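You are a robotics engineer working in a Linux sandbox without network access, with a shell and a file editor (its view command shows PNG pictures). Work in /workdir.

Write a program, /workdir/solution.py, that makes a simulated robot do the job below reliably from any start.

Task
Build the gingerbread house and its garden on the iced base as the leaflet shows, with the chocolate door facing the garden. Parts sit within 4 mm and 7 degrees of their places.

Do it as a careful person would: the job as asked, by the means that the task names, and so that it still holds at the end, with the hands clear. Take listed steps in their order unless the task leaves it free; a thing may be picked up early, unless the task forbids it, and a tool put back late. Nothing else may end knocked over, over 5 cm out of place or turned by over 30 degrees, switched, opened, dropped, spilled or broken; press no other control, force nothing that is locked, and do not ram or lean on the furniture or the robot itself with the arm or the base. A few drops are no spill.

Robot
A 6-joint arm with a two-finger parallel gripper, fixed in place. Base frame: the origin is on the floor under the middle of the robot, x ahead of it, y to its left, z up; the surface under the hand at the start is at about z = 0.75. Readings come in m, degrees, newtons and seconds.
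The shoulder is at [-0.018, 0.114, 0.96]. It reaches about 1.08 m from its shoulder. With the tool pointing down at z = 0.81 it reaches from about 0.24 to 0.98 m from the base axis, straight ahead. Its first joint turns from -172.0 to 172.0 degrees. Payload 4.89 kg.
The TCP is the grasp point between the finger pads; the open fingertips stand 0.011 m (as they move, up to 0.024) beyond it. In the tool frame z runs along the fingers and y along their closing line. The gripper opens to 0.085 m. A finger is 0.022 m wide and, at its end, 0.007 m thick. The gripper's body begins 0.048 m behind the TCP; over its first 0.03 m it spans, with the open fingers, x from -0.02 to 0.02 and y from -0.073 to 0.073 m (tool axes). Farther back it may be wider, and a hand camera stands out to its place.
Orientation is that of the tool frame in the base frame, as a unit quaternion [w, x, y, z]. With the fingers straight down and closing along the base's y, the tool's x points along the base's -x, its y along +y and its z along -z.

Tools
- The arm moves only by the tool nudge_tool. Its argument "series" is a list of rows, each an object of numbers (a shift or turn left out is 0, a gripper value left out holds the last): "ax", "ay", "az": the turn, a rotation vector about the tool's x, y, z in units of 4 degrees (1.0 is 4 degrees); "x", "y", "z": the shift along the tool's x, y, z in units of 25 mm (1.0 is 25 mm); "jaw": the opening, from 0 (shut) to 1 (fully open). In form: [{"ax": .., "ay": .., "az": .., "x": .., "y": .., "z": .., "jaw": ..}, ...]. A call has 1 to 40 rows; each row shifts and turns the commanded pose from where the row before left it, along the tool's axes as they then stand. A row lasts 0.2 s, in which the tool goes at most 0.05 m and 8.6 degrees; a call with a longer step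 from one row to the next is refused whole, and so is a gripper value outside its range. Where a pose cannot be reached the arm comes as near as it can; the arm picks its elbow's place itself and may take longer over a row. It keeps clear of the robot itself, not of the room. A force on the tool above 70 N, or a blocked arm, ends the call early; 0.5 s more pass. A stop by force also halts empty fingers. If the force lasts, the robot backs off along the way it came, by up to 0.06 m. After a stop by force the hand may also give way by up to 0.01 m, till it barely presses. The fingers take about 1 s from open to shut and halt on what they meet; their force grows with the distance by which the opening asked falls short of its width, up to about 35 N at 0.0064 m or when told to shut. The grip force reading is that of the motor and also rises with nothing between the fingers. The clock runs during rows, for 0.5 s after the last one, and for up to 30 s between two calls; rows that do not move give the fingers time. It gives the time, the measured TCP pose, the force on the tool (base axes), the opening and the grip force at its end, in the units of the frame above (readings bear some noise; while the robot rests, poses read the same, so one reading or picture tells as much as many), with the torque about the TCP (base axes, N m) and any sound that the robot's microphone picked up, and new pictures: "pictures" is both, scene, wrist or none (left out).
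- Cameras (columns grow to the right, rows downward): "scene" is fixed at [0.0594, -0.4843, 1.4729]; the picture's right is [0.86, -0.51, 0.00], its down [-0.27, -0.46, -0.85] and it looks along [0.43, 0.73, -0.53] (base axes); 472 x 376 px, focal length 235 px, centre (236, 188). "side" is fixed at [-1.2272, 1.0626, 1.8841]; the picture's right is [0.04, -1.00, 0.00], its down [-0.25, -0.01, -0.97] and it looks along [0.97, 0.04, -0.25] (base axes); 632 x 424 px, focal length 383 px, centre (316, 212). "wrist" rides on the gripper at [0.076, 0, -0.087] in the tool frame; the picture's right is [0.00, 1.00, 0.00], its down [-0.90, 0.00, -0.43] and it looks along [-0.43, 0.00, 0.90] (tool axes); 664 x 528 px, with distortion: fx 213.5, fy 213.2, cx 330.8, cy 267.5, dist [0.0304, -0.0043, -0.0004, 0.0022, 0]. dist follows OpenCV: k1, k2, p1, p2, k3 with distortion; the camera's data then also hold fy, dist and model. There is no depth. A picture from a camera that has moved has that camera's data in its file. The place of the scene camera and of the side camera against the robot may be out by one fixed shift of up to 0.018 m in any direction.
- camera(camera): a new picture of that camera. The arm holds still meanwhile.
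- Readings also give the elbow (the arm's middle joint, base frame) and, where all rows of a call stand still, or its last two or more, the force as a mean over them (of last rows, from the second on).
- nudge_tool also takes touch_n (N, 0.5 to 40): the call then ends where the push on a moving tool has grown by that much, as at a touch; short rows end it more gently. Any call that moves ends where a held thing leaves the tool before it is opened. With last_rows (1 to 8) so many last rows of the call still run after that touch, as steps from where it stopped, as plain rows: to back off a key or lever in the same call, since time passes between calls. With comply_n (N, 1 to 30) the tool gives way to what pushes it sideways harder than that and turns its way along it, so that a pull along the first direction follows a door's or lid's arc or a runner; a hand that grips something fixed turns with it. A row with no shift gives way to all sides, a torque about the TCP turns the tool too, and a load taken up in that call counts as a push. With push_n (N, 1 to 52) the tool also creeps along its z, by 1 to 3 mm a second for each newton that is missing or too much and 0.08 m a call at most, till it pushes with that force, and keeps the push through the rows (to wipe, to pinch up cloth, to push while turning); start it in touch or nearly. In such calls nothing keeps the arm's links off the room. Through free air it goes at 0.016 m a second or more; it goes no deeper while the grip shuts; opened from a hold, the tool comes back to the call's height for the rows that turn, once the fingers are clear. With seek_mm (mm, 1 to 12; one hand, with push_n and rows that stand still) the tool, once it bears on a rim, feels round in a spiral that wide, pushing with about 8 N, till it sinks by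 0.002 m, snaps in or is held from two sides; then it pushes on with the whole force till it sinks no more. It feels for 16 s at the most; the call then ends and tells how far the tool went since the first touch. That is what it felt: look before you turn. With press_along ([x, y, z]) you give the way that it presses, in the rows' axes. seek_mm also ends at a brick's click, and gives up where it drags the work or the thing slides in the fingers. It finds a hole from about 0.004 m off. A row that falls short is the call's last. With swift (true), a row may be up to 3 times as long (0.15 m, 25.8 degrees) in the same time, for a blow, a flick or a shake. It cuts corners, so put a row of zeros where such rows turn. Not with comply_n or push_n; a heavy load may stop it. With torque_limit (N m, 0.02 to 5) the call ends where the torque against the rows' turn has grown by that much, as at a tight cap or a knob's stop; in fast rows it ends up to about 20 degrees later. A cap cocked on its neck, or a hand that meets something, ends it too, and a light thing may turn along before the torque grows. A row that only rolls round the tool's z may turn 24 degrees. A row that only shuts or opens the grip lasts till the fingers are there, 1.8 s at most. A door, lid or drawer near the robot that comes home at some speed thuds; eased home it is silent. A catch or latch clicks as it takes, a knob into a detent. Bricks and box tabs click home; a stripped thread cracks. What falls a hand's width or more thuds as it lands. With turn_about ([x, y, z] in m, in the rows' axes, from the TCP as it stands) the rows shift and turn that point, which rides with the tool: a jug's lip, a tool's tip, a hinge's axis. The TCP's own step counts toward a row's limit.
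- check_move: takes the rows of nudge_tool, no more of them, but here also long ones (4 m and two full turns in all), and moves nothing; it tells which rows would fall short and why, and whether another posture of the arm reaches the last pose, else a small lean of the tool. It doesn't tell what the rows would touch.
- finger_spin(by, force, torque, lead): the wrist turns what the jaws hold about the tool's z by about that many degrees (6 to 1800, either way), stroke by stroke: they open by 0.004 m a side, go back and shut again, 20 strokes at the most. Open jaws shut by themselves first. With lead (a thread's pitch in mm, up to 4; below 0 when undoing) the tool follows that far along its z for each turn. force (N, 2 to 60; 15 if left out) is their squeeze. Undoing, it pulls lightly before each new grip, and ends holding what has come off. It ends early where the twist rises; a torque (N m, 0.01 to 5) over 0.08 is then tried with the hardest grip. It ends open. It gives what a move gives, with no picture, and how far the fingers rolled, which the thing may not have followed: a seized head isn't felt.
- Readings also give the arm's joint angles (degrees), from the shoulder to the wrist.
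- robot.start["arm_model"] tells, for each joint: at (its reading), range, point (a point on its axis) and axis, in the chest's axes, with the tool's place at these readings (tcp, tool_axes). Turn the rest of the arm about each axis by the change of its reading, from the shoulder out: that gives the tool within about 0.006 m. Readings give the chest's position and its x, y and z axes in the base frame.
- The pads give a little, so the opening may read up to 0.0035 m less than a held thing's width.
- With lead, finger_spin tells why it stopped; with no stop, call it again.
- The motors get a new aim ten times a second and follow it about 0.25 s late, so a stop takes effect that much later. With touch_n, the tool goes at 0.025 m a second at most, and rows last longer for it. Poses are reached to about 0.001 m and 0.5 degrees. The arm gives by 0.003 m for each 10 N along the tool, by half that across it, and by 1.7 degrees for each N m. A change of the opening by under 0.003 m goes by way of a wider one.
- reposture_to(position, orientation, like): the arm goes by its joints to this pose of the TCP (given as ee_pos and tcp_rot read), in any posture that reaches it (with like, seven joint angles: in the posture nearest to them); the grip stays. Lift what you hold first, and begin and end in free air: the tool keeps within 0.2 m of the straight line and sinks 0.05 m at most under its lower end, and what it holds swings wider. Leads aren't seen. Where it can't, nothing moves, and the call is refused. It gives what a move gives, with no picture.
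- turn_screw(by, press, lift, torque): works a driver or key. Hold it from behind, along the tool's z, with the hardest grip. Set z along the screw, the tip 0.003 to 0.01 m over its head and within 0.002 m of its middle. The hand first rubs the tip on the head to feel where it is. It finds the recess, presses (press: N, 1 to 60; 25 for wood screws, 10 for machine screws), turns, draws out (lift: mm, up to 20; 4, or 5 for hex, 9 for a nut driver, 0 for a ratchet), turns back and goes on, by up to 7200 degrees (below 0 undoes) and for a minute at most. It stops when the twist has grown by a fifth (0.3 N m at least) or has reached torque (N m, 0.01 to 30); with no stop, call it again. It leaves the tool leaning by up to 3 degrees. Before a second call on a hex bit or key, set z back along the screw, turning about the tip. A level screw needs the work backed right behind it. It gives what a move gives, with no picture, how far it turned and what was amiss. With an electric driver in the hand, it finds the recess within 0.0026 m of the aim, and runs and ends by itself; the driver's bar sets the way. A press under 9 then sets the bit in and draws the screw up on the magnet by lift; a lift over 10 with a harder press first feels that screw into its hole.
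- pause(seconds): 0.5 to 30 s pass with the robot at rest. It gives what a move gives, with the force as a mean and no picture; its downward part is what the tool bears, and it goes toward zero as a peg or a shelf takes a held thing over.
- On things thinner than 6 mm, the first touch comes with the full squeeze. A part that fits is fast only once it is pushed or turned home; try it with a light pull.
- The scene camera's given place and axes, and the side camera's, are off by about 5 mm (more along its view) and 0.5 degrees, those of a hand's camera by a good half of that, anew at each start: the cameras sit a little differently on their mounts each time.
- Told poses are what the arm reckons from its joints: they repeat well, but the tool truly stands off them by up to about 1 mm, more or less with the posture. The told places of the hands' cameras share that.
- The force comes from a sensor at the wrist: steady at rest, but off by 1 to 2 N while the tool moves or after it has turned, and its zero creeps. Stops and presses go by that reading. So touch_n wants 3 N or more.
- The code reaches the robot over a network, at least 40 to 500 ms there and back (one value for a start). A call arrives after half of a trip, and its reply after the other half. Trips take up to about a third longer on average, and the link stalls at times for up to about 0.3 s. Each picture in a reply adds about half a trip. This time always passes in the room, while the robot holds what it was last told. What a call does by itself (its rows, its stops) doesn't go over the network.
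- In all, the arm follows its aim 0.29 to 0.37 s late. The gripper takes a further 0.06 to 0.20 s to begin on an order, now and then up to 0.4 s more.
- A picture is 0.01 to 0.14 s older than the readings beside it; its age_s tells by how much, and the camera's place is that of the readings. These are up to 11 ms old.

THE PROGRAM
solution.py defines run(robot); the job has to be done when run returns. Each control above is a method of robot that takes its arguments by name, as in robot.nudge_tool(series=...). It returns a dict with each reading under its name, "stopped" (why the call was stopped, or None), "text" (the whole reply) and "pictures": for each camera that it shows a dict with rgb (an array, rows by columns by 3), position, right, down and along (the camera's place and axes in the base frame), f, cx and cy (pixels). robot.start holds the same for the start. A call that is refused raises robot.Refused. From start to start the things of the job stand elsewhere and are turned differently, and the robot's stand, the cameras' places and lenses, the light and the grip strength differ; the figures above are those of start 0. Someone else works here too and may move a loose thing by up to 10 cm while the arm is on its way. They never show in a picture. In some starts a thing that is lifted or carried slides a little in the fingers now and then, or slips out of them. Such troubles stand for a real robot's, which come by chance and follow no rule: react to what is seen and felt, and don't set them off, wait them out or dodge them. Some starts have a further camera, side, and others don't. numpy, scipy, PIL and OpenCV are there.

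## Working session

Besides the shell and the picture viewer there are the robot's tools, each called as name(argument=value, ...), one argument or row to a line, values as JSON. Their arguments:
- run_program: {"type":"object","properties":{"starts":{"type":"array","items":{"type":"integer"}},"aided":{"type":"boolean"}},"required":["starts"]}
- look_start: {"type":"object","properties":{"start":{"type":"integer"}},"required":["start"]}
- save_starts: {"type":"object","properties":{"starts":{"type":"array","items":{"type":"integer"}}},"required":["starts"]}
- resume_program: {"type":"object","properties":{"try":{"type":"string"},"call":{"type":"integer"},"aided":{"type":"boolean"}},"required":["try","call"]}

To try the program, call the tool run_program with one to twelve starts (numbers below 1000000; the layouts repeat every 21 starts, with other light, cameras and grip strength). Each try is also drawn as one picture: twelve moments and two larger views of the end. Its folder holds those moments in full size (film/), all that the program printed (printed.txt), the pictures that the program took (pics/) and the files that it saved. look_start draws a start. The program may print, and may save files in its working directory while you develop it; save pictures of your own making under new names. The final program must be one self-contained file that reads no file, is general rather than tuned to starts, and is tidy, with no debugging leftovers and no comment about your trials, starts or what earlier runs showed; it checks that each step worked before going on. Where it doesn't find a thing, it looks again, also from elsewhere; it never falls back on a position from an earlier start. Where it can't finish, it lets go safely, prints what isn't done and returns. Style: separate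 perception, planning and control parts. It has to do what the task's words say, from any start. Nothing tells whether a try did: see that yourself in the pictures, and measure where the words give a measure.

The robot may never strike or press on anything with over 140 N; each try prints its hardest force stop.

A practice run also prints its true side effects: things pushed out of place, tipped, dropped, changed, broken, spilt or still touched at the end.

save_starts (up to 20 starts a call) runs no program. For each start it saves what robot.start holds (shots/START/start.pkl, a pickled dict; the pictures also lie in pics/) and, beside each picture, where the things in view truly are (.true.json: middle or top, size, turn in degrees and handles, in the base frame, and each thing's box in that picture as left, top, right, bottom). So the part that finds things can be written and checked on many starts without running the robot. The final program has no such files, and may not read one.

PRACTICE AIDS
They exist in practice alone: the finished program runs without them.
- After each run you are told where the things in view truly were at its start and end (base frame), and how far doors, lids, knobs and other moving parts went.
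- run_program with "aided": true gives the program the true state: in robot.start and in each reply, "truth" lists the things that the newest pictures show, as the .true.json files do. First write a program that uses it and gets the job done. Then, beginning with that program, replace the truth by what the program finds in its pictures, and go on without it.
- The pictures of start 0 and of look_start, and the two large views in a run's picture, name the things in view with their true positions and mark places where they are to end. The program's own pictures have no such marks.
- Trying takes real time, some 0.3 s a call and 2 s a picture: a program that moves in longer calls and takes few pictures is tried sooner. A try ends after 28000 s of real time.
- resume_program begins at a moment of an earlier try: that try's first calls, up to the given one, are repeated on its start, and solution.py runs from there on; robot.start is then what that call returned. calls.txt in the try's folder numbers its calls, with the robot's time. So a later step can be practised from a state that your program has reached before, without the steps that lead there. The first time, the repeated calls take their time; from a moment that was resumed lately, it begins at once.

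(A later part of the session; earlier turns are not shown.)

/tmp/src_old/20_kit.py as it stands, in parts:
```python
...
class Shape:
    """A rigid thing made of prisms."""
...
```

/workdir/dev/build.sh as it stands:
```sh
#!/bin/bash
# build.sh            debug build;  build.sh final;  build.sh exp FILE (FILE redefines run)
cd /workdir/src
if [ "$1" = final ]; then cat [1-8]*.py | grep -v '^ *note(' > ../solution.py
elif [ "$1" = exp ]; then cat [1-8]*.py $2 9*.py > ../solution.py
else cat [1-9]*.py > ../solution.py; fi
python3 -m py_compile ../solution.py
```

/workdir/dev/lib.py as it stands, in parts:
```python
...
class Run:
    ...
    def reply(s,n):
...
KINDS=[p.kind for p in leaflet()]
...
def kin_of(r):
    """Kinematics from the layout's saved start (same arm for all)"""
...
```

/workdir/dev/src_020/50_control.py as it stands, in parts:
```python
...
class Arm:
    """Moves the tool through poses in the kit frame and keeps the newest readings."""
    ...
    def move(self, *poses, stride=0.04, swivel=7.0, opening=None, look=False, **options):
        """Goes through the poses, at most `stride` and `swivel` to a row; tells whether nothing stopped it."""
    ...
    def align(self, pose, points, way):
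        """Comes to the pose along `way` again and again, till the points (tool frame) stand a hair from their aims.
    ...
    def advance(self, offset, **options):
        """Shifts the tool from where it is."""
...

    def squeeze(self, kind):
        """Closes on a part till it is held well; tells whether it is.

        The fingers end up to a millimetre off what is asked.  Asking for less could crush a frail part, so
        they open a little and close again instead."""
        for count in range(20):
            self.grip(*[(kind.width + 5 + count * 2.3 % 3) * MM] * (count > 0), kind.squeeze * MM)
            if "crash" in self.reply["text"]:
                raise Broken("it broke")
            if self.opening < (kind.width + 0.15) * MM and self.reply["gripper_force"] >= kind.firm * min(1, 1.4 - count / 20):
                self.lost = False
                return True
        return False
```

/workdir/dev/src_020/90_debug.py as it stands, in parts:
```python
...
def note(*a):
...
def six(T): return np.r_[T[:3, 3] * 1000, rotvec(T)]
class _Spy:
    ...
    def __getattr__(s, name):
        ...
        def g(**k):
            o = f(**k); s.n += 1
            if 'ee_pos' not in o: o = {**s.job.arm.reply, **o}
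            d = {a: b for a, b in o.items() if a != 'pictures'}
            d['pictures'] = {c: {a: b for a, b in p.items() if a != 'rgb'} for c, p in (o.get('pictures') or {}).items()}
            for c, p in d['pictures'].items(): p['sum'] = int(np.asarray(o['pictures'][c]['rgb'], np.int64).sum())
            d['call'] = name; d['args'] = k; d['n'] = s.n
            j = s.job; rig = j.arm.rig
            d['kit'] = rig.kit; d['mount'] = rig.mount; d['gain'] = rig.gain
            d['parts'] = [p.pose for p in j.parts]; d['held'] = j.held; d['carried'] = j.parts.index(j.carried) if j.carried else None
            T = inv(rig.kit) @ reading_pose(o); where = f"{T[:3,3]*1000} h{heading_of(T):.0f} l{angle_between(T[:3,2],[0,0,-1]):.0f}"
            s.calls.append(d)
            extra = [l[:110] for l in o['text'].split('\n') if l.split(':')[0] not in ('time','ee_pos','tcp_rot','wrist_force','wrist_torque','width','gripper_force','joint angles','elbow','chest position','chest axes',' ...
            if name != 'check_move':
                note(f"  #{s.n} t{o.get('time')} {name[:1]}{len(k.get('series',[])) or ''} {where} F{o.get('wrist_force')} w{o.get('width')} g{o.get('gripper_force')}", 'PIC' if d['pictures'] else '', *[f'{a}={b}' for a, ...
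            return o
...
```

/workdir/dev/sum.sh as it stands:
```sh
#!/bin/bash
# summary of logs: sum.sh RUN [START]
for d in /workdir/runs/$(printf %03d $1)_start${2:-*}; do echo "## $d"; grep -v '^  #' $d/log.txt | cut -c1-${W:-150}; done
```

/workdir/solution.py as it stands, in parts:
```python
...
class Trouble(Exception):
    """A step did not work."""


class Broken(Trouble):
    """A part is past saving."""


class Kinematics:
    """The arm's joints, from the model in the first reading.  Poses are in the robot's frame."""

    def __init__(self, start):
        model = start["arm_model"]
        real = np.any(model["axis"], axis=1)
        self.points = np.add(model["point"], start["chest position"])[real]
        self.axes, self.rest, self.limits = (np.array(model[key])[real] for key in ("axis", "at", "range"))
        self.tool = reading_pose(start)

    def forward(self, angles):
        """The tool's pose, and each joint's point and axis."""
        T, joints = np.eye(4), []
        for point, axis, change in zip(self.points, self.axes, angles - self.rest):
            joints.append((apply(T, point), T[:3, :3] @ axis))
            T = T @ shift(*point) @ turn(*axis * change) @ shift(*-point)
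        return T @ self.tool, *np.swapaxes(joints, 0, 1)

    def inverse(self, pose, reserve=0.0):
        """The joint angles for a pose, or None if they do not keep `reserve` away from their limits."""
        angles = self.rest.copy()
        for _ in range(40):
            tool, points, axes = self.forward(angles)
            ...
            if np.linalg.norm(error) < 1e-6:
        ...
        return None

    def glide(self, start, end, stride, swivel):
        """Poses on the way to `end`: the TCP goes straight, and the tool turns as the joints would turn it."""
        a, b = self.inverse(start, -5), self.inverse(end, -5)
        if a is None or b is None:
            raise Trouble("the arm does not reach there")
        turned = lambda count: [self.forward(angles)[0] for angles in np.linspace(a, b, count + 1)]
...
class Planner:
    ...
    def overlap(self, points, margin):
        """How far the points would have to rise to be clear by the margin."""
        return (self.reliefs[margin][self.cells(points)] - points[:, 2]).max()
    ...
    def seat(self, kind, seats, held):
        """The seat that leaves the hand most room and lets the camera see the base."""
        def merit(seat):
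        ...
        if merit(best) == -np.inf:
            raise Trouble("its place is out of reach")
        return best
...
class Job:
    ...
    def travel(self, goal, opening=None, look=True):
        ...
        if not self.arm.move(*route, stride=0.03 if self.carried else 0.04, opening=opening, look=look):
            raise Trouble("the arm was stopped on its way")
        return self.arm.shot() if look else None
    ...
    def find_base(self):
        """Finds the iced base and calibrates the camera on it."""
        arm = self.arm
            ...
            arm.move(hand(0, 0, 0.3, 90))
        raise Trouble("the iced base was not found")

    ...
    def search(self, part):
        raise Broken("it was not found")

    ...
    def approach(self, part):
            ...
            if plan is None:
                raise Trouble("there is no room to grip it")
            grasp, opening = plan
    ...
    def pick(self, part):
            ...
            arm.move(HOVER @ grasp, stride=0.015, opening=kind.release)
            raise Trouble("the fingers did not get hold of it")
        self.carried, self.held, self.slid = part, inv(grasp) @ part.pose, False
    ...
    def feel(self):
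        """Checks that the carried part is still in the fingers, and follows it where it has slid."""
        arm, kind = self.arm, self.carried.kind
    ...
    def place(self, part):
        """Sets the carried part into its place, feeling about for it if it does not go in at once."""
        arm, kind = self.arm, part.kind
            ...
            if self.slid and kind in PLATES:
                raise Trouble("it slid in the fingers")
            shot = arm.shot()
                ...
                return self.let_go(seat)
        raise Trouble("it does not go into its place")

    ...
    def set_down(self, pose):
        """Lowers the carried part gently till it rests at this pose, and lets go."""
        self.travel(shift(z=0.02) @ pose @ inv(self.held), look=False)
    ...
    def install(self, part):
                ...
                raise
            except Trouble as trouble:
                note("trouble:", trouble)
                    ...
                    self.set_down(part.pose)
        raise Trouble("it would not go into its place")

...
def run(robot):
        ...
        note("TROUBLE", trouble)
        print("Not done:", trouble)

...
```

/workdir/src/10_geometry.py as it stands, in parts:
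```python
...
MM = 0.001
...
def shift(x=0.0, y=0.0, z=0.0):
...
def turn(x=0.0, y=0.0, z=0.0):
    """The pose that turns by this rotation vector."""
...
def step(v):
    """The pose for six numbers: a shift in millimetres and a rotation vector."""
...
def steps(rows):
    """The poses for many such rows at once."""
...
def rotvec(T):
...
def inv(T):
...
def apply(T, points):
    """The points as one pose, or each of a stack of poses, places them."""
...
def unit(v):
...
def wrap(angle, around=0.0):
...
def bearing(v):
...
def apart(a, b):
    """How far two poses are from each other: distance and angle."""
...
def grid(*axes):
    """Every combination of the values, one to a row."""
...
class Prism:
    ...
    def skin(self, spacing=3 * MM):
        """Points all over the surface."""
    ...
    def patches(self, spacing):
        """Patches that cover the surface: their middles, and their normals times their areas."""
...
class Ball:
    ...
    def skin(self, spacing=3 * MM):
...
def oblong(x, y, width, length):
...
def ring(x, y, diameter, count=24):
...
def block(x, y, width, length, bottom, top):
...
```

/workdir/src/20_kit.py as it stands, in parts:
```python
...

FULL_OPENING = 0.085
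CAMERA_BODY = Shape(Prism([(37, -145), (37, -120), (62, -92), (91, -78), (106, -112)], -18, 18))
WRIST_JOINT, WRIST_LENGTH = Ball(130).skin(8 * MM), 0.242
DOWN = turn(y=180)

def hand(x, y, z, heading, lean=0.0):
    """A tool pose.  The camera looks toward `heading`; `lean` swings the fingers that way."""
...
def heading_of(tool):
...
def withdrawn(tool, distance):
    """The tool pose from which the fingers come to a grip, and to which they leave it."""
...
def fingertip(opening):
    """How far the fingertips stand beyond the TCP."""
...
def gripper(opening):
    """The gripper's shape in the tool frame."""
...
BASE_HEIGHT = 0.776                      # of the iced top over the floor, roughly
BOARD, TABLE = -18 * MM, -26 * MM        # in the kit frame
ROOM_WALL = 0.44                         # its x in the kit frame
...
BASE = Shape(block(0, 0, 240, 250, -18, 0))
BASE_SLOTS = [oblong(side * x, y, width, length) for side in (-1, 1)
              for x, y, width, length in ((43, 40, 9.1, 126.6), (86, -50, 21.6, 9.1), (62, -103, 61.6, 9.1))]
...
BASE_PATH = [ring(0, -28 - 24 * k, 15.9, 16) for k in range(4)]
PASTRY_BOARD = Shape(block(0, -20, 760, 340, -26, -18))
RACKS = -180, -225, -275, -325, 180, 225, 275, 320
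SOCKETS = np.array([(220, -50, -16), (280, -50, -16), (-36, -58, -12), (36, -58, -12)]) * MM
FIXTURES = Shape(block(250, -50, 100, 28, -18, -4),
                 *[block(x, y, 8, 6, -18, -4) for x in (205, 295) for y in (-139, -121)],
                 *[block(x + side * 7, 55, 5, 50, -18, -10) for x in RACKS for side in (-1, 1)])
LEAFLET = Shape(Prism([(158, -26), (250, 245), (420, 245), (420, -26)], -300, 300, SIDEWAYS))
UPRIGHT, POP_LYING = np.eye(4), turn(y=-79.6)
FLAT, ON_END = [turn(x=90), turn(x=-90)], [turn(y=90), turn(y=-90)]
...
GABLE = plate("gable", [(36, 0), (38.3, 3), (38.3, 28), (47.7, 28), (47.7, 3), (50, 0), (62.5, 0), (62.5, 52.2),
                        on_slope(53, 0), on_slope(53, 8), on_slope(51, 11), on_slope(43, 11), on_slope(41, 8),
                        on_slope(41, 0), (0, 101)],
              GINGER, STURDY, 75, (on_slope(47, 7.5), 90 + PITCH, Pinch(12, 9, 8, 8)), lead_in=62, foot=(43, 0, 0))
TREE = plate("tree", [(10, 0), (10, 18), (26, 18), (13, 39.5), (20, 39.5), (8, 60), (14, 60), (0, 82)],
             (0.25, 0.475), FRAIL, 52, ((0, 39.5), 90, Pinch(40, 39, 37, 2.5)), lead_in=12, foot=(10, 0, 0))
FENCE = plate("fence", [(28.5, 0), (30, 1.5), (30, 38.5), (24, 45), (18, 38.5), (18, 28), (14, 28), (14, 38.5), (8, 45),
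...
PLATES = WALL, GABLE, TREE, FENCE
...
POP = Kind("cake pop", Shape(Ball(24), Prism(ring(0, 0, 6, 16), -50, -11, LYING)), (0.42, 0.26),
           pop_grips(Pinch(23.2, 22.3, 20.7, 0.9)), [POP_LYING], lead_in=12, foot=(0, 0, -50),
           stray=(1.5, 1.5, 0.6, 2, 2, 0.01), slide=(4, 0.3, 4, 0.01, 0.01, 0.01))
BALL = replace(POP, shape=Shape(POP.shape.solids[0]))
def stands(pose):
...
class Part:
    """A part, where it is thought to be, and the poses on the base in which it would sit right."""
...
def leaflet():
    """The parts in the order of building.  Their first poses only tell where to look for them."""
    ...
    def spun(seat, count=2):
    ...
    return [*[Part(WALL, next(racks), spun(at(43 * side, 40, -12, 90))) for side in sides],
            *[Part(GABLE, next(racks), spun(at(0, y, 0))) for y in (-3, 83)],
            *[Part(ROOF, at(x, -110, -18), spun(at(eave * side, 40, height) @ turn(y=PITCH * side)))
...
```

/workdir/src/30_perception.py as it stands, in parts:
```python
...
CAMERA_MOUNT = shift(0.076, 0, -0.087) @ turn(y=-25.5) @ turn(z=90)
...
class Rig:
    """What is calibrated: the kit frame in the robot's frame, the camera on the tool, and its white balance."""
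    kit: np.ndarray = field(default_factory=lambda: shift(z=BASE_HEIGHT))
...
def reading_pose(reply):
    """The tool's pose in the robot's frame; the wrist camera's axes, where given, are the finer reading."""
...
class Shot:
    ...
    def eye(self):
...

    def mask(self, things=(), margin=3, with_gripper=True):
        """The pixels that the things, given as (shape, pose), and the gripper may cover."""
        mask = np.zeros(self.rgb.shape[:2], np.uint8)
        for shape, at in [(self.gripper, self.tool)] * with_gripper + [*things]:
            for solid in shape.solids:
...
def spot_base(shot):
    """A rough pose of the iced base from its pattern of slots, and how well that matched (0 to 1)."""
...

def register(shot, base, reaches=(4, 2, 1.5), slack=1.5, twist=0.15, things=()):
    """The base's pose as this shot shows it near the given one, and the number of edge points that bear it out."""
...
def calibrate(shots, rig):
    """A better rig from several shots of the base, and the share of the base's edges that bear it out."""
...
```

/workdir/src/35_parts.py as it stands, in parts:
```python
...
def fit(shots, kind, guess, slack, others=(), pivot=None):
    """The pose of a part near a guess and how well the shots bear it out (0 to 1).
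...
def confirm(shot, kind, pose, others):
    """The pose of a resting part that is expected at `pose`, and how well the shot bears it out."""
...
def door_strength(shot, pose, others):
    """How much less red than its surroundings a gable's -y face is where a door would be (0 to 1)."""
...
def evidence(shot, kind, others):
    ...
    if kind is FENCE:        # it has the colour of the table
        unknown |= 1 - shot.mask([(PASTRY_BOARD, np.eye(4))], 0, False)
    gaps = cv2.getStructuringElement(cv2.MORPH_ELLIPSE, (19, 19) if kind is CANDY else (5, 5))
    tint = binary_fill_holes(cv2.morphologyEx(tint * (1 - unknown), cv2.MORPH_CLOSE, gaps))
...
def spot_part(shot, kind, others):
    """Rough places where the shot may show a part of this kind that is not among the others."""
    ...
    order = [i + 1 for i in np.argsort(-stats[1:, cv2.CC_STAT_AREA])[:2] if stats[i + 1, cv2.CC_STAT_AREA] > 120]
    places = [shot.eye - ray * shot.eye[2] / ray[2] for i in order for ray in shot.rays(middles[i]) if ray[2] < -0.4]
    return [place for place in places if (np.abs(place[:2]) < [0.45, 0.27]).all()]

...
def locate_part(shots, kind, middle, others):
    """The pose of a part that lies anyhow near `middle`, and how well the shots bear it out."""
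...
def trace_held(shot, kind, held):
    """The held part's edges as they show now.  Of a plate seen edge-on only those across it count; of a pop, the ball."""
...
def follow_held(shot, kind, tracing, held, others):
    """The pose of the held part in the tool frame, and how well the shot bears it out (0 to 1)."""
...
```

```bash
cd /workdir && python3 - <<'E'
p='/workdir/src/30_perception.py'; s=open(p).read()
s=s.replace('''    def mask(self, things=(), margin=3, with_gripper=True):
        """The pixels that the things, given as (shape, pose), and the gripper may cover."""
        mask = np.zeros(self.rgb.shape[:2], np.uint8)
        for shape, at in [(self.gripper, self.tool)] * with_gripper + [*things]:''','''    def ground(self, pixels, level):
        """Where the rays through the pixels meet a level plane; far away if they don't."""
        rays = self.rays(pixels)
        return self.eye + rays * (level - self.eye[2]) / np.minimum(rays[:, 2:], -0.01)

    def mask(self, things=(), margin=3):
        """The pixels that the gripper and the things, given as (shape, pose), may cover."""
        mask = np.zeros(self.rgb.shape[:2], np.uint8)
        for shape, at in [(self.gripper, self.tool), *things]:''')
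open(p,'w').write(s)
p='/workdir/src/35_parts.py'; s=open(p).read()
s=s.replace('''        unknown |= 1 - shot.mask([(PASTRY_BOARD, np.eye(4))], 0, False)
''','''        places = shot.ground(grid(*map(np.arange, tint.shape))[:, ::-1], BOARD)
        unknown |= (np.abs(places[:, :2] - [0, -0.02]) > [0.376, 0.166]).any(1).reshape(tint.shape)
''')
s=s.replace('''    places = [shot.eye - ray * shot.eye[2] / ray[2] for i in order for ray in shot.rays(middles[i]) if ray[2] < -0.4]
''','''    places = [shot.ground(middles[i], 0)[0] for i in order]
''')
open(p,'w').write(s)
E
cat > src/40_planning.py <<'E'


# ======================================================================================== planning

class Trouble(Exception):
    """A step did not work."""


class Slipped(Trouble):
    """The carried part has left the fingers."""


class Hopeless(Exception):
    """A part is past saving."""


class Kinematics:
    """The arm's joints, from the model in the first reading.  Poses are in the robot's frame."""

    def __init__(self, start):
        model = start["arm_model"]
        real = np.any(model["axis"], axis=1)
        self.points = np.add(model["point"], start["chest position"])[real]
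        self.axes, self.rest, self.limits = (np.array(model[key])[real] for key in ("axis", "at", "range"))
        self.tool = reading_pose(start)

    def forward(self, angles):
        """The tool's pose, and each joint's point and axis."""
        T, joints = np.eye(4), []
        for point, axis, change in zip(self.points, self.axes, angles - self.rest):
            joints.append((apply(T, point), T[:3, :3] @ axis))
            T = T @ shift(*point) @ turn(*axis * change) @ shift(*-point)
        return T @ self.tool, *np.swapaxes(joints, 0, 1)

    def inverse(self, pose, reserve=0.0):
        """The joint angles for a pose, or None if they do not keep `reserve` away from their limits."""
        angles = self.rest.copy()
        for _ in range(40):
            tool, points, axes = self.forward(angles)
            error = np.r_[pose[:3, 3] - tool[:3, 3], np.radians(rotvec(pose @ inv(tool)))]
            if np.linalg.norm(error) < 1e-6:
                angles[-1] = wrap(angles[-1])
                return angles if (np.abs(angles - self.limits.mean(1)) < np.ptp(self.limits, 1) / 2 - reserve).all() else None
            jacobian = np.c_[np.cross(axes, tool[:3, 3] - points), axes].T
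            change = np.degrees(np.linalg.lstsq(jacobian, error, rcond=1e-3)[0])
            angles += change / max(1.0, np.abs(change).max() / 25)
            angles[2] = max(angles[2], 1.0)      # the elbow stays bent the same way
        return None

    def glide(self, start, end, stride, swivel):
        """Poses on the way to `end`: the TCP goes straight, and the tool turns as the joints would turn it."""
        distance, angle = apart(start, end)
        if distance < stride and angle < swivel:
            return [end]
        a, b = self.inverse(start, -5), self.inverse(end, -5)
        if a is None or b is None:
            raise Trouble("the arm does not reach there")
        turned = lambda count: [self.forward(angles)[0] for angles in np.linspace(a, b, count + 1)]
        rate = 8 * max(apart(p, q)[1] for p, q in pairwise(turned(8)))
        poses = turned(int(max(distance / stride, rate / swivel)) + 1)
        for pose, point in zip(poses, np.linspace(start[:3, 3], end[:3, 3], len(poses))):
            pose[:3, 3] = point
        return poses[1:-1] + [end]


def raised(pose, height):
    return shift(z=max(0.0, height - pose[2, 3])) @ pose


@dataclass
class Plan:
    """How to take a part up, and where to set it down if it cannot go straight to its place."""
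    grip: Grip
    opening: float
    cost: float
    rest: np.ndarray = None


class Planner:
    """Chooses grips, seats and routes that keep the hand clear of the things, given as (shape, pose), the base first."""

    RISKS = {12: 0, 7: 0, 4: 4, 2: 11, 1: 16}    # the cost of each margin, in millimetres
    DETOUR = 12                                  # the cost of setting a part down on the way
    CORNER, SIZE = np.array([-700, -600]), np.array([1400, 1200])    # of the height maps, whose cells are millimetres
    BENDS = grid((0, -0.12, 0.12), (0, -0.12, -0.24, 0.12), [0])

    def __init__(self, kinematics, kit, things):
        self.kinematics, self.kit = kinematics, kit
        (_, base), *things = things
        self.floor, heights = (np.full(self.SIZE, level, np.float32) for level in (TABLE, -1.0))
        levels = [(oblong(0, -20, 760, 340), np.eye(4), BOARD), (oblong(0, 0, 240, 250), base, 0.0)]
        levels += [(outline, base, -12 * MM) for outline in BASE_SLOTS] + [(outline, base, 0.8 * MM) for outline in BASE_PATH]
        for outline, pose, level in levels:
            corners = self.cells(apply(pose, np.insert(outline, 2, 0, axis=1) * MM))
            cv2.fillConvexPoly(self.floor, np.array(corners[::-1], np.int32).T.copy(), level)
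        for shape, pose in [*things, (LEAFLET, np.eye(4))]:
            points = apply(pose, shape.skin)
            np.maximum.at(heights, self.cells(points), points[:, 2])
        widen = lambda relief, by: cv2.dilate(relief, cv2.getStructuringElement(cv2.MORPH_ELLIPSE, (2 * by + 1,) * 2))
        self.reliefs = {margin: np.maximum(widen(self.floor, margin) + 0.8 * MM, widen(heights, margin) + margin * MM / 2)
                        for margin in self.RISKS}

    def cells(self, points):
        return tuple(np.moveaxis(np.clip(np.round(points[..., :2] / MM).astype(int) - self.CORNER, 0, self.SIZE - 1), -1, 0))

    def overlap(self, points, margin):
        """How far the points would have to rise to be clear by the margin."""
        return (self.reliefs[margin][self.cells(points)] - points[..., 2]).max(-1)

    def body(self, tool, opening, reserve):
        """Points on the hand and the wrist; None if the pose is not in reach with this reserve (1 is ample, 0 none)."""
        angles = self.kinematics.inverse(self.kit @ tool, 7 * reserve)
        if angles is None:
            return None
        joints = self.kinematics.forward(angles)[1]
        wrist = [*apply(inv(self.kit), joints[3:5]), apply(tool, [0, 0, -WRIST_LENGTH])]
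        points = np.vstack([apply(tool, gripper(opening).skin), apply(tool, CAMERA_BODY.skin),
                            *(joint + WRIST_JOINT for joint in wrist)])
        off_own_body = np.linalg.norm((joints[3] - joints[0])[:2]) > 0.162 + 0.018 * reserve
        return points if off_own_body and points[:, 0].max() < ROOM_WALL - 0.014 * reserve else None

    def room(self, tool, opening):
        """The margin in millimetres that the hand has there and on its way in and out; -1 if that is out of reach."""
        if tool[2, 2] > -0.52:
            return -1
        margin = max(self.RISKS)
        for distance, reserve in ((0, 1), (0.05, 0.7)):
            points = self.body(withdrawn(tool, distance), opening, reserve)
            if points is None:
                return -1
            margin = next((less for less in self.RISKS if less <= margin and self.overlap(points, less) <= 0), 0)
        return margin

    def viewpoint(self, view):
        """The view, raised or drawn toward the middle of the work till the arm can take it."""
        inward = unit(np.array([0, -0.04, view[2, 3]]) - view[:3, 3])
        for pull, rise in sorted(grid(np.arange(12), np.arange(5)), key=sum):
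            if self.room(shift(*inward * 0.02 * pull + [0, 0, 0.025 * rise]) @ view, 0.04) >= 7:
                return shift(*inward * 0.02 * pull + [0, 0, 0.025 * rise]) @ view
        raise Trouble("there is no room to look")

    def route(self, start, end, opening, load=None):
        """Waypoints that lead over everything.  A load, given as points in the tool frame, is kept low, so it is
        rather taken round things than over them."""
        stride, swivel = (20 * MM, 6.5) if load is None else (8 * MM, 4)
        line = inv(self.kit) @ np.array([self.kit @ start, *self.kinematics.glide(self.kit @ start, self.kit @ end, stride, swivel)])
        share = np.linspace(0, 1, len(line))[:, None]
        scale = min(1.0, apart(start, end)[0] / 0.25)
        ways = [steps(np.c_[3 * share * (1 - share) * ((1 - share) * a + share * b) * scale / MM, 0 * share * a]) @ line
                for a, b in product(self.BENDS, self.BENDS)]
        run = lambda way: np.r_[0, np.linalg.norm(np.diff(way[:, :2, 3], axis=0), axis=1).cumsum()]

        def cost(way):
            if load is None:
                return run(way)[-1]
            points = apply(way, load[::7])
            heights = points[..., 2].min(1) + self.overlap(points, 12) - BOARD
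            off_board = np.maximum(-0.15 - points[..., 1].mean(1), 0)
            return np.diff(run(way)) @ (1 + (heights + 3 * off_board)[1:] / 0.03)

        for way in sorted(ways, key=cost)[:60]:
            needs = []
            for tool in way:
                points = self.body(tool, opening, 0)
                if points is None:
                    break
                points = points if load is None else np.vstack([points, apply(tool, load)])
                needs.append(tool[2, 3] + self.overlap(points, 12) + 10 * MM)
            else:
                if load is None:
                    way[:, 2, 3] = np.maximum(way[:, 2, 3], max(needs))
                    return [*way[:-1:2], way[-1], end]
                needs[0], needs[-1] = max(needs[0], start[2, 3]), max(needs[-1], end[2, 3])
                way[:, 2, 3] = (maximum_filter1d(needs, 3) - 1.5 * np.abs(run(way)[:, None] - run(way))).max(1)
                return [*way, end]
        raise Trouble("there is no way there")

    def options(self, part, pose, grips):
        """The plans for taking a part at this pose with these grips, the best first."""
        plans = []
        for grip in grips:
            tool = pose @ grip.tool
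            cost = grip.cost + abs(wrap(heading_of(tool) - 80)) / 90 + 6 * part.failed.count(grip)
            for play, tightness in ((12, 0), (7, 2.5), (5, 5)):
                opening = grip.pinch.opening(play)
                margin = self.room(tool, opening)
                if margin > 0:
                    plans.append(Plan(grip, opening, cost + tightness + self.RISKS[margin]))
                if margin < 0 or margin >= 7:
                    break
        return sorted(plans, key=lambda plan: plan.cost)

    def resting_places(self, kind, pose):
        """Free level places for a part in each of its stances, the most open and the nearest first."""
        spots = grid(np.arange(-0.33, 0.34, 0.03), np.arange(-0.165, 0.11, 0.025), [0])
        around = np.insert(ring(0, 0, 0.1, 8) + ring(0, 0, 0.2, 12), 2, 0, axis=1)
        crowding = np.maximum(self.reliefs[12][self.cells(spots[:, None] + around)] - BOARD, 0).mean(1)
        spots = spots[np.argsort(crowding + 0.04 * np.linalg.norm(spots - pose[:3, 3], axis=1))]
        places = []
        for stance in kind.stances:
            lying = any(stance is flat for flat in FLAT)
            for yaw in range(0, 360, 45):
                turned = turn(z=yaw) @ stance @ inv(kind.shape.middle)
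                turned = shift(z=-apply(turned, kind.shape.skin)[:, 2].min()) @ turned
                points = spots[:, None] + apply(turned, kind.shape.skin[::3])
                under = self.floor[self.cells(points)]
                levels = under.max(1)
                even = (levels[:, None] - under < (1.0 if lying else 0.3) * MM).mean(1) >= (0.8 if lying else 1)
                free = even & (levels >= BOARD - MM) & (self.overlap(points, 7) < levels + 2 * MM)
                places += [(rank, shift(*spots[i, :2], levels[i]) @ turned) for rank, i in enumerate(np.flatnonzero(free)[:12:2])]
        return [place for _, place in sorted(places, key=lambda entry: entry[0])]

    def detour(self, part, pose):
        """The first move on the shortest way from an awkward pose to one from which the part can go to its place."""
        grips, places = part.kind.grips, self.resting_places(part.kind, pose)
        fits = lru_cache(None)(lambda i, grip: self.room(places[i] @ grip.tool, grip.pinch.opening(12)) >= 4)
        options, onward = self.options(part, pose, grips), [grip for grip in grips if grip.final and grip.cost < 2]
        for _ in range(3):
            leads_on = lambda i: any(fits(i, grip) for grip in onward)
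            for plan, i in product(options, range(len(places))):
                if fits(i, plan.grip) and leads_on(i):
                    return replace(plan, cost=plan.cost + self.DETOUR, rest=places[i])
            onward = [grip for grip in grips if any(fits(i, grip) and leads_on(i) for i in range(len(places)))]
        return None

    def take(self, part):
        """The best plan for taking a part up.  A plate goes to its place only from standing square."""
        square = part.kind not in PLATES or stands(part.pose)
        plans = self.options(part, part.pose, [grip for grip in part.kind.grips if grip.final and square])[:1]
        if not plans or plans[0].cost > self.DETOUR + 2:
            plans += filter(None, [self.detour(part, part.pose)])
        if not plans:
            raise Hopeless("there is no room to grip it")
        return min(plans, key=lambda plan: plan.cost)

    def seat(self, seats, held, opening):
        """The seat that leaves the hand most room and lets the camera see the base."""
        def merit(seat):
            tool = seat @ inv(held)
            room = self.room(tool, opening)
            view = np.cos(np.radians(heading_of(tool) - bearing([0, 0.06, 0] - seat[:3, 3])))
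            return -np.inf if room < 0 else room + 3 * view

        best = max(seats, key=merit)
        if merit(best) == -np.inf:
            raise Trouble("its place is out of reach")
        return best
E
python3 - <<'E'
p='/workdir/src/50_control.py'; s=open(p).read()
s=s.replace("FULL_OPENING = 0.085\n\n\n","")
a=s.index("    def squeeze(")
s=s[:a]+'''    def holds(self, pinch, force):
        """Whether the fingers are on the part with this force; a close call is settled by more readings."""
        readings = [self.reply["gripper_force"]]
        while abs(np.mean(readings) - force) < 0.5 and len(readings) < 4:
            readings.append(self.robot.pause(seconds=0.5)["gripper_force"])
        return self.opening < 1.03 * pinch.width * MM and np.mean(readings) >= force

    def squeeze(self, pinch):
        """Closes on a part till it is held well; tells whether it is.

        The fingers end up to a millimetre off what is asked.  Asking for less could crush a frail part, so
        they open a little and close again instead."""
        for count in range(20):
            asked = max(pinch.tightest, pinch.loosest - 0.4 * count)
            self.grip(*[pinch.opening(5 + count * 2.3 % 3)] * (count > 0), asked * MM)
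            if "crash" in self.reply["text"]:
                raise Hopeless("it broke")
            if self.opening < (pinch.width - 2.5) * MM and self.reply["gripper_force"] < pinch.firm / 2:
                break
            if self.holds(pinch, pinch.firm * min(1, 1.4 - count / 20)):
                self.lost = False
                return True
        return False
'''
open(p,'w').write(s)
E
cat > src/60_job.py <<'E'


# ============================================================================================= job

NUDGES = [(0, 0), (0.6, 0), (-0.6, 0), (0, 0.5), (0, -0.5), (1.2, 0), (-1.2, 0)]     # along and across, in millimetres
SWEEP = [(0.2, -0.11), (0.17, 0.08), (0.02, -0.15), (-0.22, -0.11), (-0.22, 0.08), (0.32, -0.13), (0, 0.1), (-0.36, -0.05)]


@dataclass
class Hold:
    """The part in the hand.  Its `pose` stays the one that it was taken from."""
    part: Part
    grip: Grip
    held: np.ndarray     # its pose in the tool frame
    tracing: Tracing
    slid: bool = False


class Job:
    def __init__(self, robot):
        self.arm, self.parts = Arm(robot), leaflet()
        self.base, self.hold, self.door_found = np.eye(4), None, False

    def things(self, *but):
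        but = [*but, self.hold and self.hold.part]
        return [(BASE, self.base), (FIXTURES, np.eye(4)),
                *[(part.kind.shape, part.pose) for part in self.parts if not part.missing and part not in but]]

    def planner(self, *but):
        return Planner(self.arm.kinematics, self.arm.rig.kit, self.things(*but))

    def travel(self, goal, opening=None, look=True):
        """Goes past everything to the goal, and takes a picture there."""
        arm, hold = self.arm, self.hold
        load = hold and apply(hold.held, hold.part.kind.shape.skin)
        for _ in range(3):
            route = self.planner().route(arm.pose, goal, round(max(arm.opening, opening or 0), 3), load)
            if arm.move(*route, stride=0.02 if hold else 0.045, opening=opening, look=look):
                return arm.shot() if look else None
            if not (hold and arm.lost):
                break
            self.feel()
        raise Trouble("the arm was stopped on its way")

    def look(self, view):
        return self.travel(self.planner().viewpoint(view), 0.04)

    # ------------------------------------------------------------------------------------- finding

    def find_base(self):
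        """Finds the iced base and calibrates the camera on it."""
        arm = self.arm
        sweep = [hand(*apply(turn(z=way), [reach, 0, BASE_HEIGHT + 0.3]), way, 15)
                 for reach in (0.48, 0.38) for way in (25, -15, 60)]
        for view in [None, *sweep]:
            if view is not None:
                arm.move(inv(arm.rig.kit) @ view, look=True)
            base, score = spot_base(arm.shot())
            note("spot", score)
            if score < 0.65:
                continue
            arm.rig.kit = arm.rig.kit @ base
            arm.move(raised(hand(0, 0.02, 0, 90, -15), arm.pose[2, 3]), hand(0, 0.02, 0.2, 90, -15), look=True)
            base, score = spot_base(arm.shot())
            note("spot", score)
            if score < 0.75:
                continue
            arm.rig.kit = arm.rig.kit @ base
            shots = []
            for close in (hand(0.05, -0.01, 0.11, 0, -10), hand(0, 0.04, 0.08, 90, -20), hand(0, -0.02, 0.12, 90, 20),
                          hand(-0.05, -0.01, 0.11, 180, -10)):
                arm.move(close, look=True)
                shots.append(arm.shot())
            rig, share = calibrate(shots, arm.rig)
            note("calibrate", six(rig.kit), six(inv(CAMERA_MOUNT) @ rig.mount), rig.gain, share)
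            if share > 0.7:
                arm.rig = rig
                return
            arm.move(hand(0, 0, 0.3, 90))
        raise Hopeless("the iced base was not found")

    def search(self, part):
        """Looks for a missing part: first where it was last, then all over the board."""
        kind, rejected = part.kind, []
        height = max(0.09, kind.shape.size + 0.01)
        for x, y in [part.pose[:2, 3], *SWEEP] * 2:
            wide = self.look(hand(x, y + 0.02, max(height, 0.14), 90))
            for middle in spot_part(wide, kind, self.things()):
                if sum(np.linalg.norm(middle - place) < 0.02 for place in rejected) >= 2:
                    continue
                views = [(-0.05, 0.04, -10), (0.05, 0.04, -10), (0, -0.05, 5)][:2 + (kind is not POP or bool(rejected))]
                shots = [self.look(hand(middle[0] + dx, middle[1] + dy, height, 90, lean)) for dx, dy, lean in views]
                pose, support = locate_part([wide, *shots], kind, middle, self.things())
                note("search", kind.name, middle * 1000, six(pose), support)
                if support > 0.5:
                    part.pose, part.missing = pose, False
                    self.door_found &= kind is not GABLE
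                    return
                rejected.append(middle)
        raise Hopeless("it was not found")

    def find_door(self, front):
        """Makes `front`, the gable for the garden's side, the one with the door, and its -y face the door's."""
        gables = [part for part in self.parts if part.kind is GABLE and not part.missing and stands(part.pose)]
        for back in (0.0, 0.03):
            for half, gable in product((180, 0), gables):
                pose = gable.pose @ turn(z=half)
                along = min((0, 180), key=lambda way: abs(wrap(bearing(pose[:3, 0]) + way - 90)))
                view = pose @ shift(y=-0.07) @ turn(z=along) @ hand(-0.035 - back, 0, 0.135, 0, 35)
                strength = door_strength(self.look(view), pose, self.things(gable))
                note("door", strength)
                if strength > 0.5:
                    gable.pose, front.pose = front.pose, pose
                    self.door_found = True
                    return
        raise Hopeless("its door was not found")

    # ------------------------------------------------------------------------------------ one part

    def approach(self, part):
        """Hovers over the part till it is seen right under the hand; gives the plan for taking it."""
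        kind = part.kind
        for _ in range(4):
            plan = self.planner(part).take(part)
            shot = self.travel(withdrawn(part.pose @ plan.grip.tool, 0.045), plan.opening)
            pose, support = confirm(shot, kind, part.pose, self.things(part))
            note("fit", kind.name, six(pose), six(inv(part.pose) @ pose), support, "grip", kind.grips.index(plan.grip), plan.opening, plan.cost, None if plan.rest is None else six(plan.rest))
            if support < 0.55:
                break
            (distance, angle), part.pose = apart(pose, part.pose), pose
            if distance < 4 * MM and angle < 6:
                return plan
        part.missing = True
        raise Trouble("it is not where it was")

    def pick(self, part, plan):
        arm, kind, grasp = self.arm, part.kind, part.pose @ plan.grip.tool
        arm.move(withdrawn(grasp, 38 * MM))
        arm.move(grasp, stride=0.005, touch_n=4)
        if apart(arm.pose, grasp)[0] > 3 * MM or not arm.squeeze(plan.grip.pinch):
            part.failed.append(plan.grip)
            arm.grip(plan.opening)
            arm.move(withdrawn(grasp, 0.045), stride=0.012)
            raise Trouble("the fingers did not get hold of it")
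        shot = arm.shot()
        off = inv(shot.tool) @ grasp
        held = step([off[0, 3] / MM, 0, off[2, 3] / MM, 0, rotvec(off)[1], 0]) @ inv(plan.grip.tool)
        self.hold = Hold(part, plan.grip, held, trace_held(shot, kind, held))
        up = part.pose[:3, 2] if part.pose[2, 2] > 0.7 else np.array([0, 0, 1])
        arm.move(shift(*up * 15 * MM) @ grasp, stride=0.005, look=True)
        self.feel()

    def feel(self):
        """Checks that the carried part is still in the fingers, and follows it where it has slid."""
        arm, hold, kind = self.arm, self.hold, self.hold.part.kind
        held, support = follow_held(arm.shot(), kind, hold.tracing, hold.held, self.things())
        if arm.lost and (kind is not POP or support < 0.35):
            raise Slipped("it slipped out of the fingers")
        arm.lost = False
        if support < 0.35:
            hold.slid = True
            raise Trouble("it is not seen in the fingers as it was")
        hold.held, hold.slid = held, hold.slid or held is not hold.held

    def place(self, part):
        """Sets the carried part into its place, feeling about for it if it does not go in at once."""
        arm, hold, kind = self.arm, self.hold, part.kind
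        seats = [self.base @ seat for seat in part.seats]
        seat = inv(self.base) @ self.planner().seat(seats, hold.held, hold.grip.pinch.opening(8))
        above = lambda height: self.base @ seat @ shift(z=(kind.lead_in + height) * MM) @ inv(hold.held)
        self.travel(shift(z=10 * MM) @ above(5), look=False)
        while part.tries < 2 * len(NUDGES):
            arm.move(above(5), stride=0.01, look=True)
            self.feel()
            if hold.slid and kind in PLATES:
                raise Trouble("it slid in the fingers")
            shot = arm.shot()
            base, count = register(shot, self.base, things=[*self.things()[1:], (kind.shape, shot.tool @ hold.held)])
            note("   register", six(base), count)
            way = -(base @ seat)[:3, 2]
            aim = base @ seat @ shift(*np.array([*NUDGES[part.tries % len(NUDGES)], kind.lead_in + 2.5]) * MM)
            part.tries += 1
            arm.align(aim @ inv(hold.held), apply(hold.held, kind.feet), way)
            arm.advance(way * (kind.lead_in + 2.2) * MM, stride=0.0015 if kind.lead_in < 20 else 0.003, touch_n=5, look=True)
            self.feel()
            errors = apply(inv(base @ seat) @ arm.pose @ hold.held, kind.feet) - kind.feet
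            note("   seated", six(inv(base @ seat) @ arm.pose @ hold.held), errors.ravel() * 1000)
            if errors[:, 2].max() < 2.5 * MM and np.abs(errors).max() < 3 * MM:
                return self.let_go(base @ seat)
        raise Hopeless("it does not go into its place")

    def let_go(self, pose):
        """Opens the fingers on the carried part, which is at this pose, and leaves it."""
        hold, self.hold = self.hold, None
        hold.part.pose = pose
        self.arm.grip(hold.grip.pinch.opening(8))
        self.arm.move(withdrawn(self.arm.pose, 0.045), stride=0.012, look=True)

    def set_down(self, pose):
        """Lowers the carried part gently till it rests at this pose, and lets go."""
        arm, hold, down = self.arm, self.hold, np.array([0, 0, -1])
        self.travel(shift(z=0.02) @ pose @ inv(hold.held))
        self.feel()
        for across in (0, 0.6, -0.6):
            aim = pose @ shift(y=across * MM) @ inv(hold.held)
            arm.align(shift(z=0.013) @ aim, apply(hold.held, hold.part.kind.feet), down)
            arm.advance(0.013 * down, stride=0.002, touch_n=3)
            if arm.pose[2, 3] - aim[2, 3] < 3 * MM:
                break
        self.let_go(pose)

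    def free_hand(self):
        """Puts the carried part back where it was taken from.  If it has gone, it is to be searched for."""
        arm, hold = self.arm, self.hold
        try:
            if not arm.lost:
                arm.advance([0, 0, 0.02], stride=0.005)
                return self.set_down(hold.part.pose)
        except Trouble as trouble:
            note("trouble again:", trouble)
            if not arm.lost:
                arm.advance([0, 0, max(BOARD - apply(arm.pose @ hold.held, hold.part.kind.shape.skin)[:, 2].min(), -0.2)],
                            stride=0.004, touch_n=3)
        hold.part.missing = True
        self.let_go(arm.pose @ hold.held)
        arm.move(raised(arm.pose, 0.15))

    def inspect(self, part, shot):
        """Whether the shot shows the part in its place; if not, it counts as missing."""
        kind = part.kind
        for scale in (1, 3):
            slack = scale * np.array([0.7, 0.7, 0.7, *[0.01 if kind is POP else 0.7] * 3])
            pose, support = fit([shot], BALL if kind is POP else kind, part.pose, slack, self.things(part))
            distance, angle = apart(pose @ kind.shape.middle, part.pose @ kind.shape.middle)
            note("   inspect", six(inv(part.pose) @ pose), distance * 1000, support)
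            if support > 0.6:
                return distance < (5 if kind is POP else 3.5) * MM and angle < 6
        return False

    def install(self, part):
        """Gets one part into its place, from wherever it is or comes to be."""
        for _ in range(14):
            try:
                if part.missing:
                    self.search(part)
                if len(part.seats) == 1 and not self.door_found and stands(part.pose):
                    self.find_door(part)
                plan = self.approach(part)
                self.pick(part, plan)
                if plan.rest is not None:
                    self.set_down(plan.rest)
                    continue
                self.place(part)
                part.seated = self.inspect(part, self.arm.shot())
                if part.seated:
                    return
                part.missing = True
            except Trouble as trouble:
                note("trouble:", trouble)
                if self.hold:
                    self.free_hand()
        raise Hopeless("it would not go into its place")

    def build(self):
        self.find_base()
        for part in self.parts:
            if part.missing:
                self.search(part)
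        for part in self.parts:
            note("=====", part.kind.name)
            self.install(part)
        self.look(hand(0, -0.1, 0.17, 90, 10))


def run(robot):
    job = Job(robot)
    try:
        job.build()
    except (Trouble, Hopeless) as trouble:
        note("TROUBLE", trouble)
        print("Not done:", trouble)
E
python3 - <<'E'
p='/workdir/src/20_kit.py'; s=open(p).read()
s=s.replace("*[Part(GABLE, next(racks), spun(at(0, y, 0))) for y in (-3, 83)],","Part(GABLE, next(racks), [at(0, -3, 0)]), Part(GABLE, next(racks), spun(at(0, 83, 0))),")
s=s.replace("PASTRY_BOARD = Shape(block(0, -20, 760, 340, -26, -18))\n","")
open(p,'w').write(s)
p='/workdir/src/90_debug.py'; s=open(p).read()
s=s.replace("d['parts'] = [p.pose for p in j.parts]; d['held'] = j.held; d['carried'] = j.parts.index(j.carried) if j.carried else None","d['parts'] = [None if p.missing else p.pose for p in j.parts]; d['held'] = j.hold and j.hold.held; d['carried'] = j.parts.index(j.hold.part) if j.hold else None")
open(p,'w').write(s)
E
dev/build.sh; cd dev; cat > /tmp/t.py <<'E'
from lib import *
for k in set(KINDS): print(k.name,len(k.grips),k.shape.size, len(np.vstack([s.patches(k.shape.size/9) for s in k.shape.solids])) if k is not POP else 0)
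r=Run(20,101); kin=kin_of(None); print(six(r.kit))
parts=leaflet()
def things(*but): return [(BASE,np.eye(4)),(FIXTURES,np.eye(4))]+[(p.kind.shape,p.pose) for p in parts if not p.missing and p not in but]
cur=hand(0,0,0.15,90)
for p in parts:
    if p.kind is POP: p.pose=shift(0.17,-0.1,-0.006)@turn(z=40)@POP_LYING; p.missing=False
    t=time.time(); P=Planner(kin,r.kit,things(p)); t1=time.time(); plan=P.take(p); t2=time.time()
    g=p.pose@plan.grip.tool; held=inv(plan.grip.tool); seat=P.seat(p.seats,held,plan.grip.pinch.opening(8))
    rt=P.route(shift(z=.015)@g,shift(z=.01)@seat@shift(z=(p.kind.lead_in+5)*MM)@inv(held),plan.grip.pinch.opening(0),apply(held,p.kind.shape.skin)); t3=time.time()
    print(p.kind.name,p.kind.grips.index(plan.grip),round(plan.cost,1),plan.rest is not None,'room',P.room(seat@inv(held),plan.grip.pinch.opening(8)),'t %.1f %.1f %.1f'%(t1-t,t2-t1,t3-t2),len(rt),' '.join('%d,%d,%d'%(*(w[:2,3]*1000),apply(w@held,p.kind.shape.skin)[:,2].min()*1000) for w in rt[::len(rt)//7]))
    p.pose=seat
E
python3 - < /tmp/t.py
```

```text
gable 58 0.125 166
roof panel 8 0.136 206
tree 38 0.082 93
fence 38 0.06 224
cake pop 69 0.062 0
wall 58 0.125 157
candy stick 14 0.13 242
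[675.65 258.00 776.15   0.00   0.00 -45.12]
wall 0 0.1 False room 12 t 0.4 0.0 0.3 31 -179,55,6 -149,52,5 -118,50,10 -87,48,10 -56,46,10 -26,44,11 4,42,11 35,40,14
wall 0 6.6 False room 12 t 0.2 0.1 0.3 25 -224,54,6 -179,53,5 -153,51,5 -140,49,6 -132,47,10 -124,45,10 -107,43,10 -76,41,10 -43,40,15
gable 0 0.1 False room 12 t 0.2 0.0 0.3 39 -274,54,6 -201,47,5 -148,39,11 -111,31,67 -85,23,77 -63,15,76 -41,7,76 -13,0,77
gable 0 0.1 False room 12 t 0.3 0.0 0.4 44 -324,54,6 -240,65,5 -179,83,5 -135,104,26 -101,121,43 -71,127,36 -40,116,76 0,82,77
roof panel 2 0.1 False room 12 t 0.3 0.0 0.5 42 -194,-109,-3 -109,-133,11 -40,-140,12 12,-131,11 49,-106,54 70,-64,79 74,-7,70
roof panel 2 0.1 False room 12 t 0.2 0.0 0.4 41 -319,-110,-3 -287,-90,-6 -255,-71,-6 -223,-52,0 -191,-33,3 -158,-13,4 -126,5,36 -94,24,61 -68,40,66
candy stick 1 0.9 False room 2 t 0.3 0.3 0.4 43 250,-130,12 213,-105,11 176,-80,12 140,-55,11 103,-30,69 67,-5,106 30,19,122 0,40,122
tree 0 0.1 False room 1 t 0.2 0.0 0.3 38 180,54,6 149,34,5 126,5,10 105,-25,17 81,-52,17 48,-70,15 0,-74,33 -69,-56,21
tree 0 0.1 False room 1 t 0.2 0.0 0.3 25 225,54,6 206,37,6 188,14,6 170,-9,-7 152,-32,-2 134,-50,10 116,-60,10 98,-59,10 86,-50,15
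cake pop 10 2.7 False room 7 t 0.2 0.4 0.7 65 164,-106,11 141,-106,14 126,-113,17 111,-122,11 94,-127,11 68,-123,11 28,-106,11 -31,-70,59
cake pop 10 2.7 False room 7 t 0.3 0.3 0.7 57 164,-106,11 149,-105,7 139,-108,9 130,-113,11 118,-115,11 99,-110,11 71,-95,11 34,-71,15
fence 0 0.1 False room 7 t 0.2 0.0 0.3 49 275,54,6 192,-14,11 144,-67,10 114,-104,10 90,-125,10 57,-131,10 0,-120,11
fence 0 0.1 False room 7 t 0.3 0.0 0.3 40 320,54,6 255,-1,11 219,-38,12 200,-59,11 188,-70,11 175,-76,-1 150,-82,10 104,-92,20
```

```bash
cd /workdir/dev; cat > /tmp/t.py <<'E'
from lib import *
from scipy.spatial import cKDTree
parts=leaflet()
pts=np.vstack([apply(p.seats[0],np.vstack([s.skin(1*MM) for s in p.kind.shape.solids])) for p in parts[:7]]); T=cKDTree(pts)
for op in (0.008,0.013,0.016):
  for tips,dx,lean in ((52,0,0),(56,0,0),(52,4,0),(52,0,10),(52,0,15)):
    out=[]
    for heading in (0,180):
        g=parts[8].seats[0]@shift(dx*MM,0,tips*MM)@turn(y=lean)@hand(0,0,0,heading)@shift(z=-fingertip(0.008))
        H=apply(g,np.vstack([s.skin(1*MM) for s in gripper(op).solids+CAMERA_BODY.solids])); d,i=T.query(H,distance_upper_bound=0.03); k=d.argmin()
        out.append((round(d[k]*1000,1),np.round(H[k]*1000).astype(int).tolist()))
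    print(op,tips,dx,lean,out)
E
python3 - < /tmp/t.py; grep -A3 '= tree' ../runs/020_start10[0-5]/log.txt | head -0; for s in 101 102 104; do W=130 ./sum.sh 20 $s | awk '/= tree/,/= cake/' | grep -E 'seated|inspect|register' | head -8; done
```

```text
0.008 52 0 0 [(np.float64(6.2), [75, -34, 55]), (np.float64(6.2), [75, -34, 55])]
0.008 56 0 0 [(np.float64(7.2), [75, -35, 55]), (np.float64(7.2), [75, -35, 55])]
0.008 52 4 0 [(np.float64(7.0), [79, -35, 52]), (np.float64(7.0), [79, -35, 52])]
0.008 52 0 10 [(np.float64(7.1), [77, -35, 53]), (np.float64(7.1), [77, -35, 53])]
0.008 52 0 15 [(np.float64(7.5), [78, -35, 53]), (np.float64(7.5), [78, -35, 53])]
0.013 52 0 0 [(np.float64(3.9), [75, -32, 54]), (np.float64(3.9), [75, -32, 54])]
0.013 56 0 0 [(np.float64(4.9), [75, -33, 55]), (np.float64(4.9), [75, -33, 55])]
0.013 52 4 0 [(np.float64(4.7), [79, -32, 51]), (np.float64(4.7), [79, -32, 51])]
0.013 52 0 10 [(np.float64(4.7), [77, -32, 53]), (np.float64(4.7), [77, -32, 53])]
0.013 52 0 15 [(np.float64(5.1), [78, -33, 52]), (np.float64(5.1), [78, -33, 52])]
0.016 52 0 0 [(np.float64(2.5), [75, -30, 53]), (np.float64(2.5), [75, -30, 53])]
0.016 56 0 0 [(np.float64(3.5), [75, -31, 54]), (np.float64(3.5), [75, -31, 54])]
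0.016 52 4 0 [(np.float64(3.3), [79, -31, 51]), (np.float64(3.3), [79, -31, 51])]
0.016 52 0 10 [(np.float64(3.3), [77, -31, 52]), (np.float64(3.3), [77, -31, 52])]
0.016 52 0 15 [(np.float64(3.7), [78, -32, 51]), (np.float64(3.7), [78, -32, 51])]
   register [ 0.31 -0.60  0.21  0.10  0.01 -0.06] 161
   seated [-0.09 -0.13  0.77  0.17  0.13 -0.15] [-0.09 -0.15  0.74 -0.09 -0.10  0.79]
   inspect [ 0.39 -0.14  0.12  0.18  0.14  0.07] 0.554 0.872
   register [ 0.14  0.08 -0.23  0.08 -0.07 -0.03] 152
   seated [ 0.10  0.22  1.10  0.23  0.25  0.15] [ 0.10  0.25  1.06  0.10  0.20  1.15]
   inspect [-0.09 -0.24 -0.13  0.04 -0.27  0.28] 0.397 0.846
   register [-0.13  0.06 -0.11  0.08  0.05  0.02] 182
   seated [-0.11 -0.33  1.02  0.17  0.27  0.08] [-0.11 -0.31  0.97 -0.11 -0.34  1.07]
   inspect [ 0.41 -0.23  0.12 -0.01  0.23 -0.12] 0.607 0.839
   register [-0.31  0.22  0.29  0.10 -0.10 -0.02] 183
   seated [ 0.26 -0.18  0.72  0.29 -0.06 -0.03] [ 0.26 -0.18  0.73  0.26 -0.17  0.71]
   inspect [ 0.28 -0.37 -0.01 -0.03  0.05  0.40] 0.468 0.824
   register [-0.23 -0.17  0.21  0.06  0.03  0.02] 187
   seated [-0.09  0.19  0.71  0.08 -0.22 -0.18] [-0.09  0.16  0.75 -0.09  0.22  0.67]
   inspect [ 0.37  0.34  0.17 -0.15  0.16 -0.10] 0.661 0.654
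   register [-0.20  0.24 -0.15  0.08 -0.08  0.03] 174
   seated [-0.30 -0.03  0.76 -0.09 -0.06 -0.02] [-0.30 -0.03  0.77 -0.30 -0.02  0.75]
   inspect [ 0.34 -0.21  0.15 -0.01  0.18  0.11] 0.517 0.822
```

```bash
cd /workdir && sed -i 's/FRAIL, 52, /FRAIL, 55, /' src/20_kit.py && sed -i 's/pinch.opening(8)/pinch.opening(7)/g' src/60_job.py && dev/build.sh
```

```text
(no output)
```

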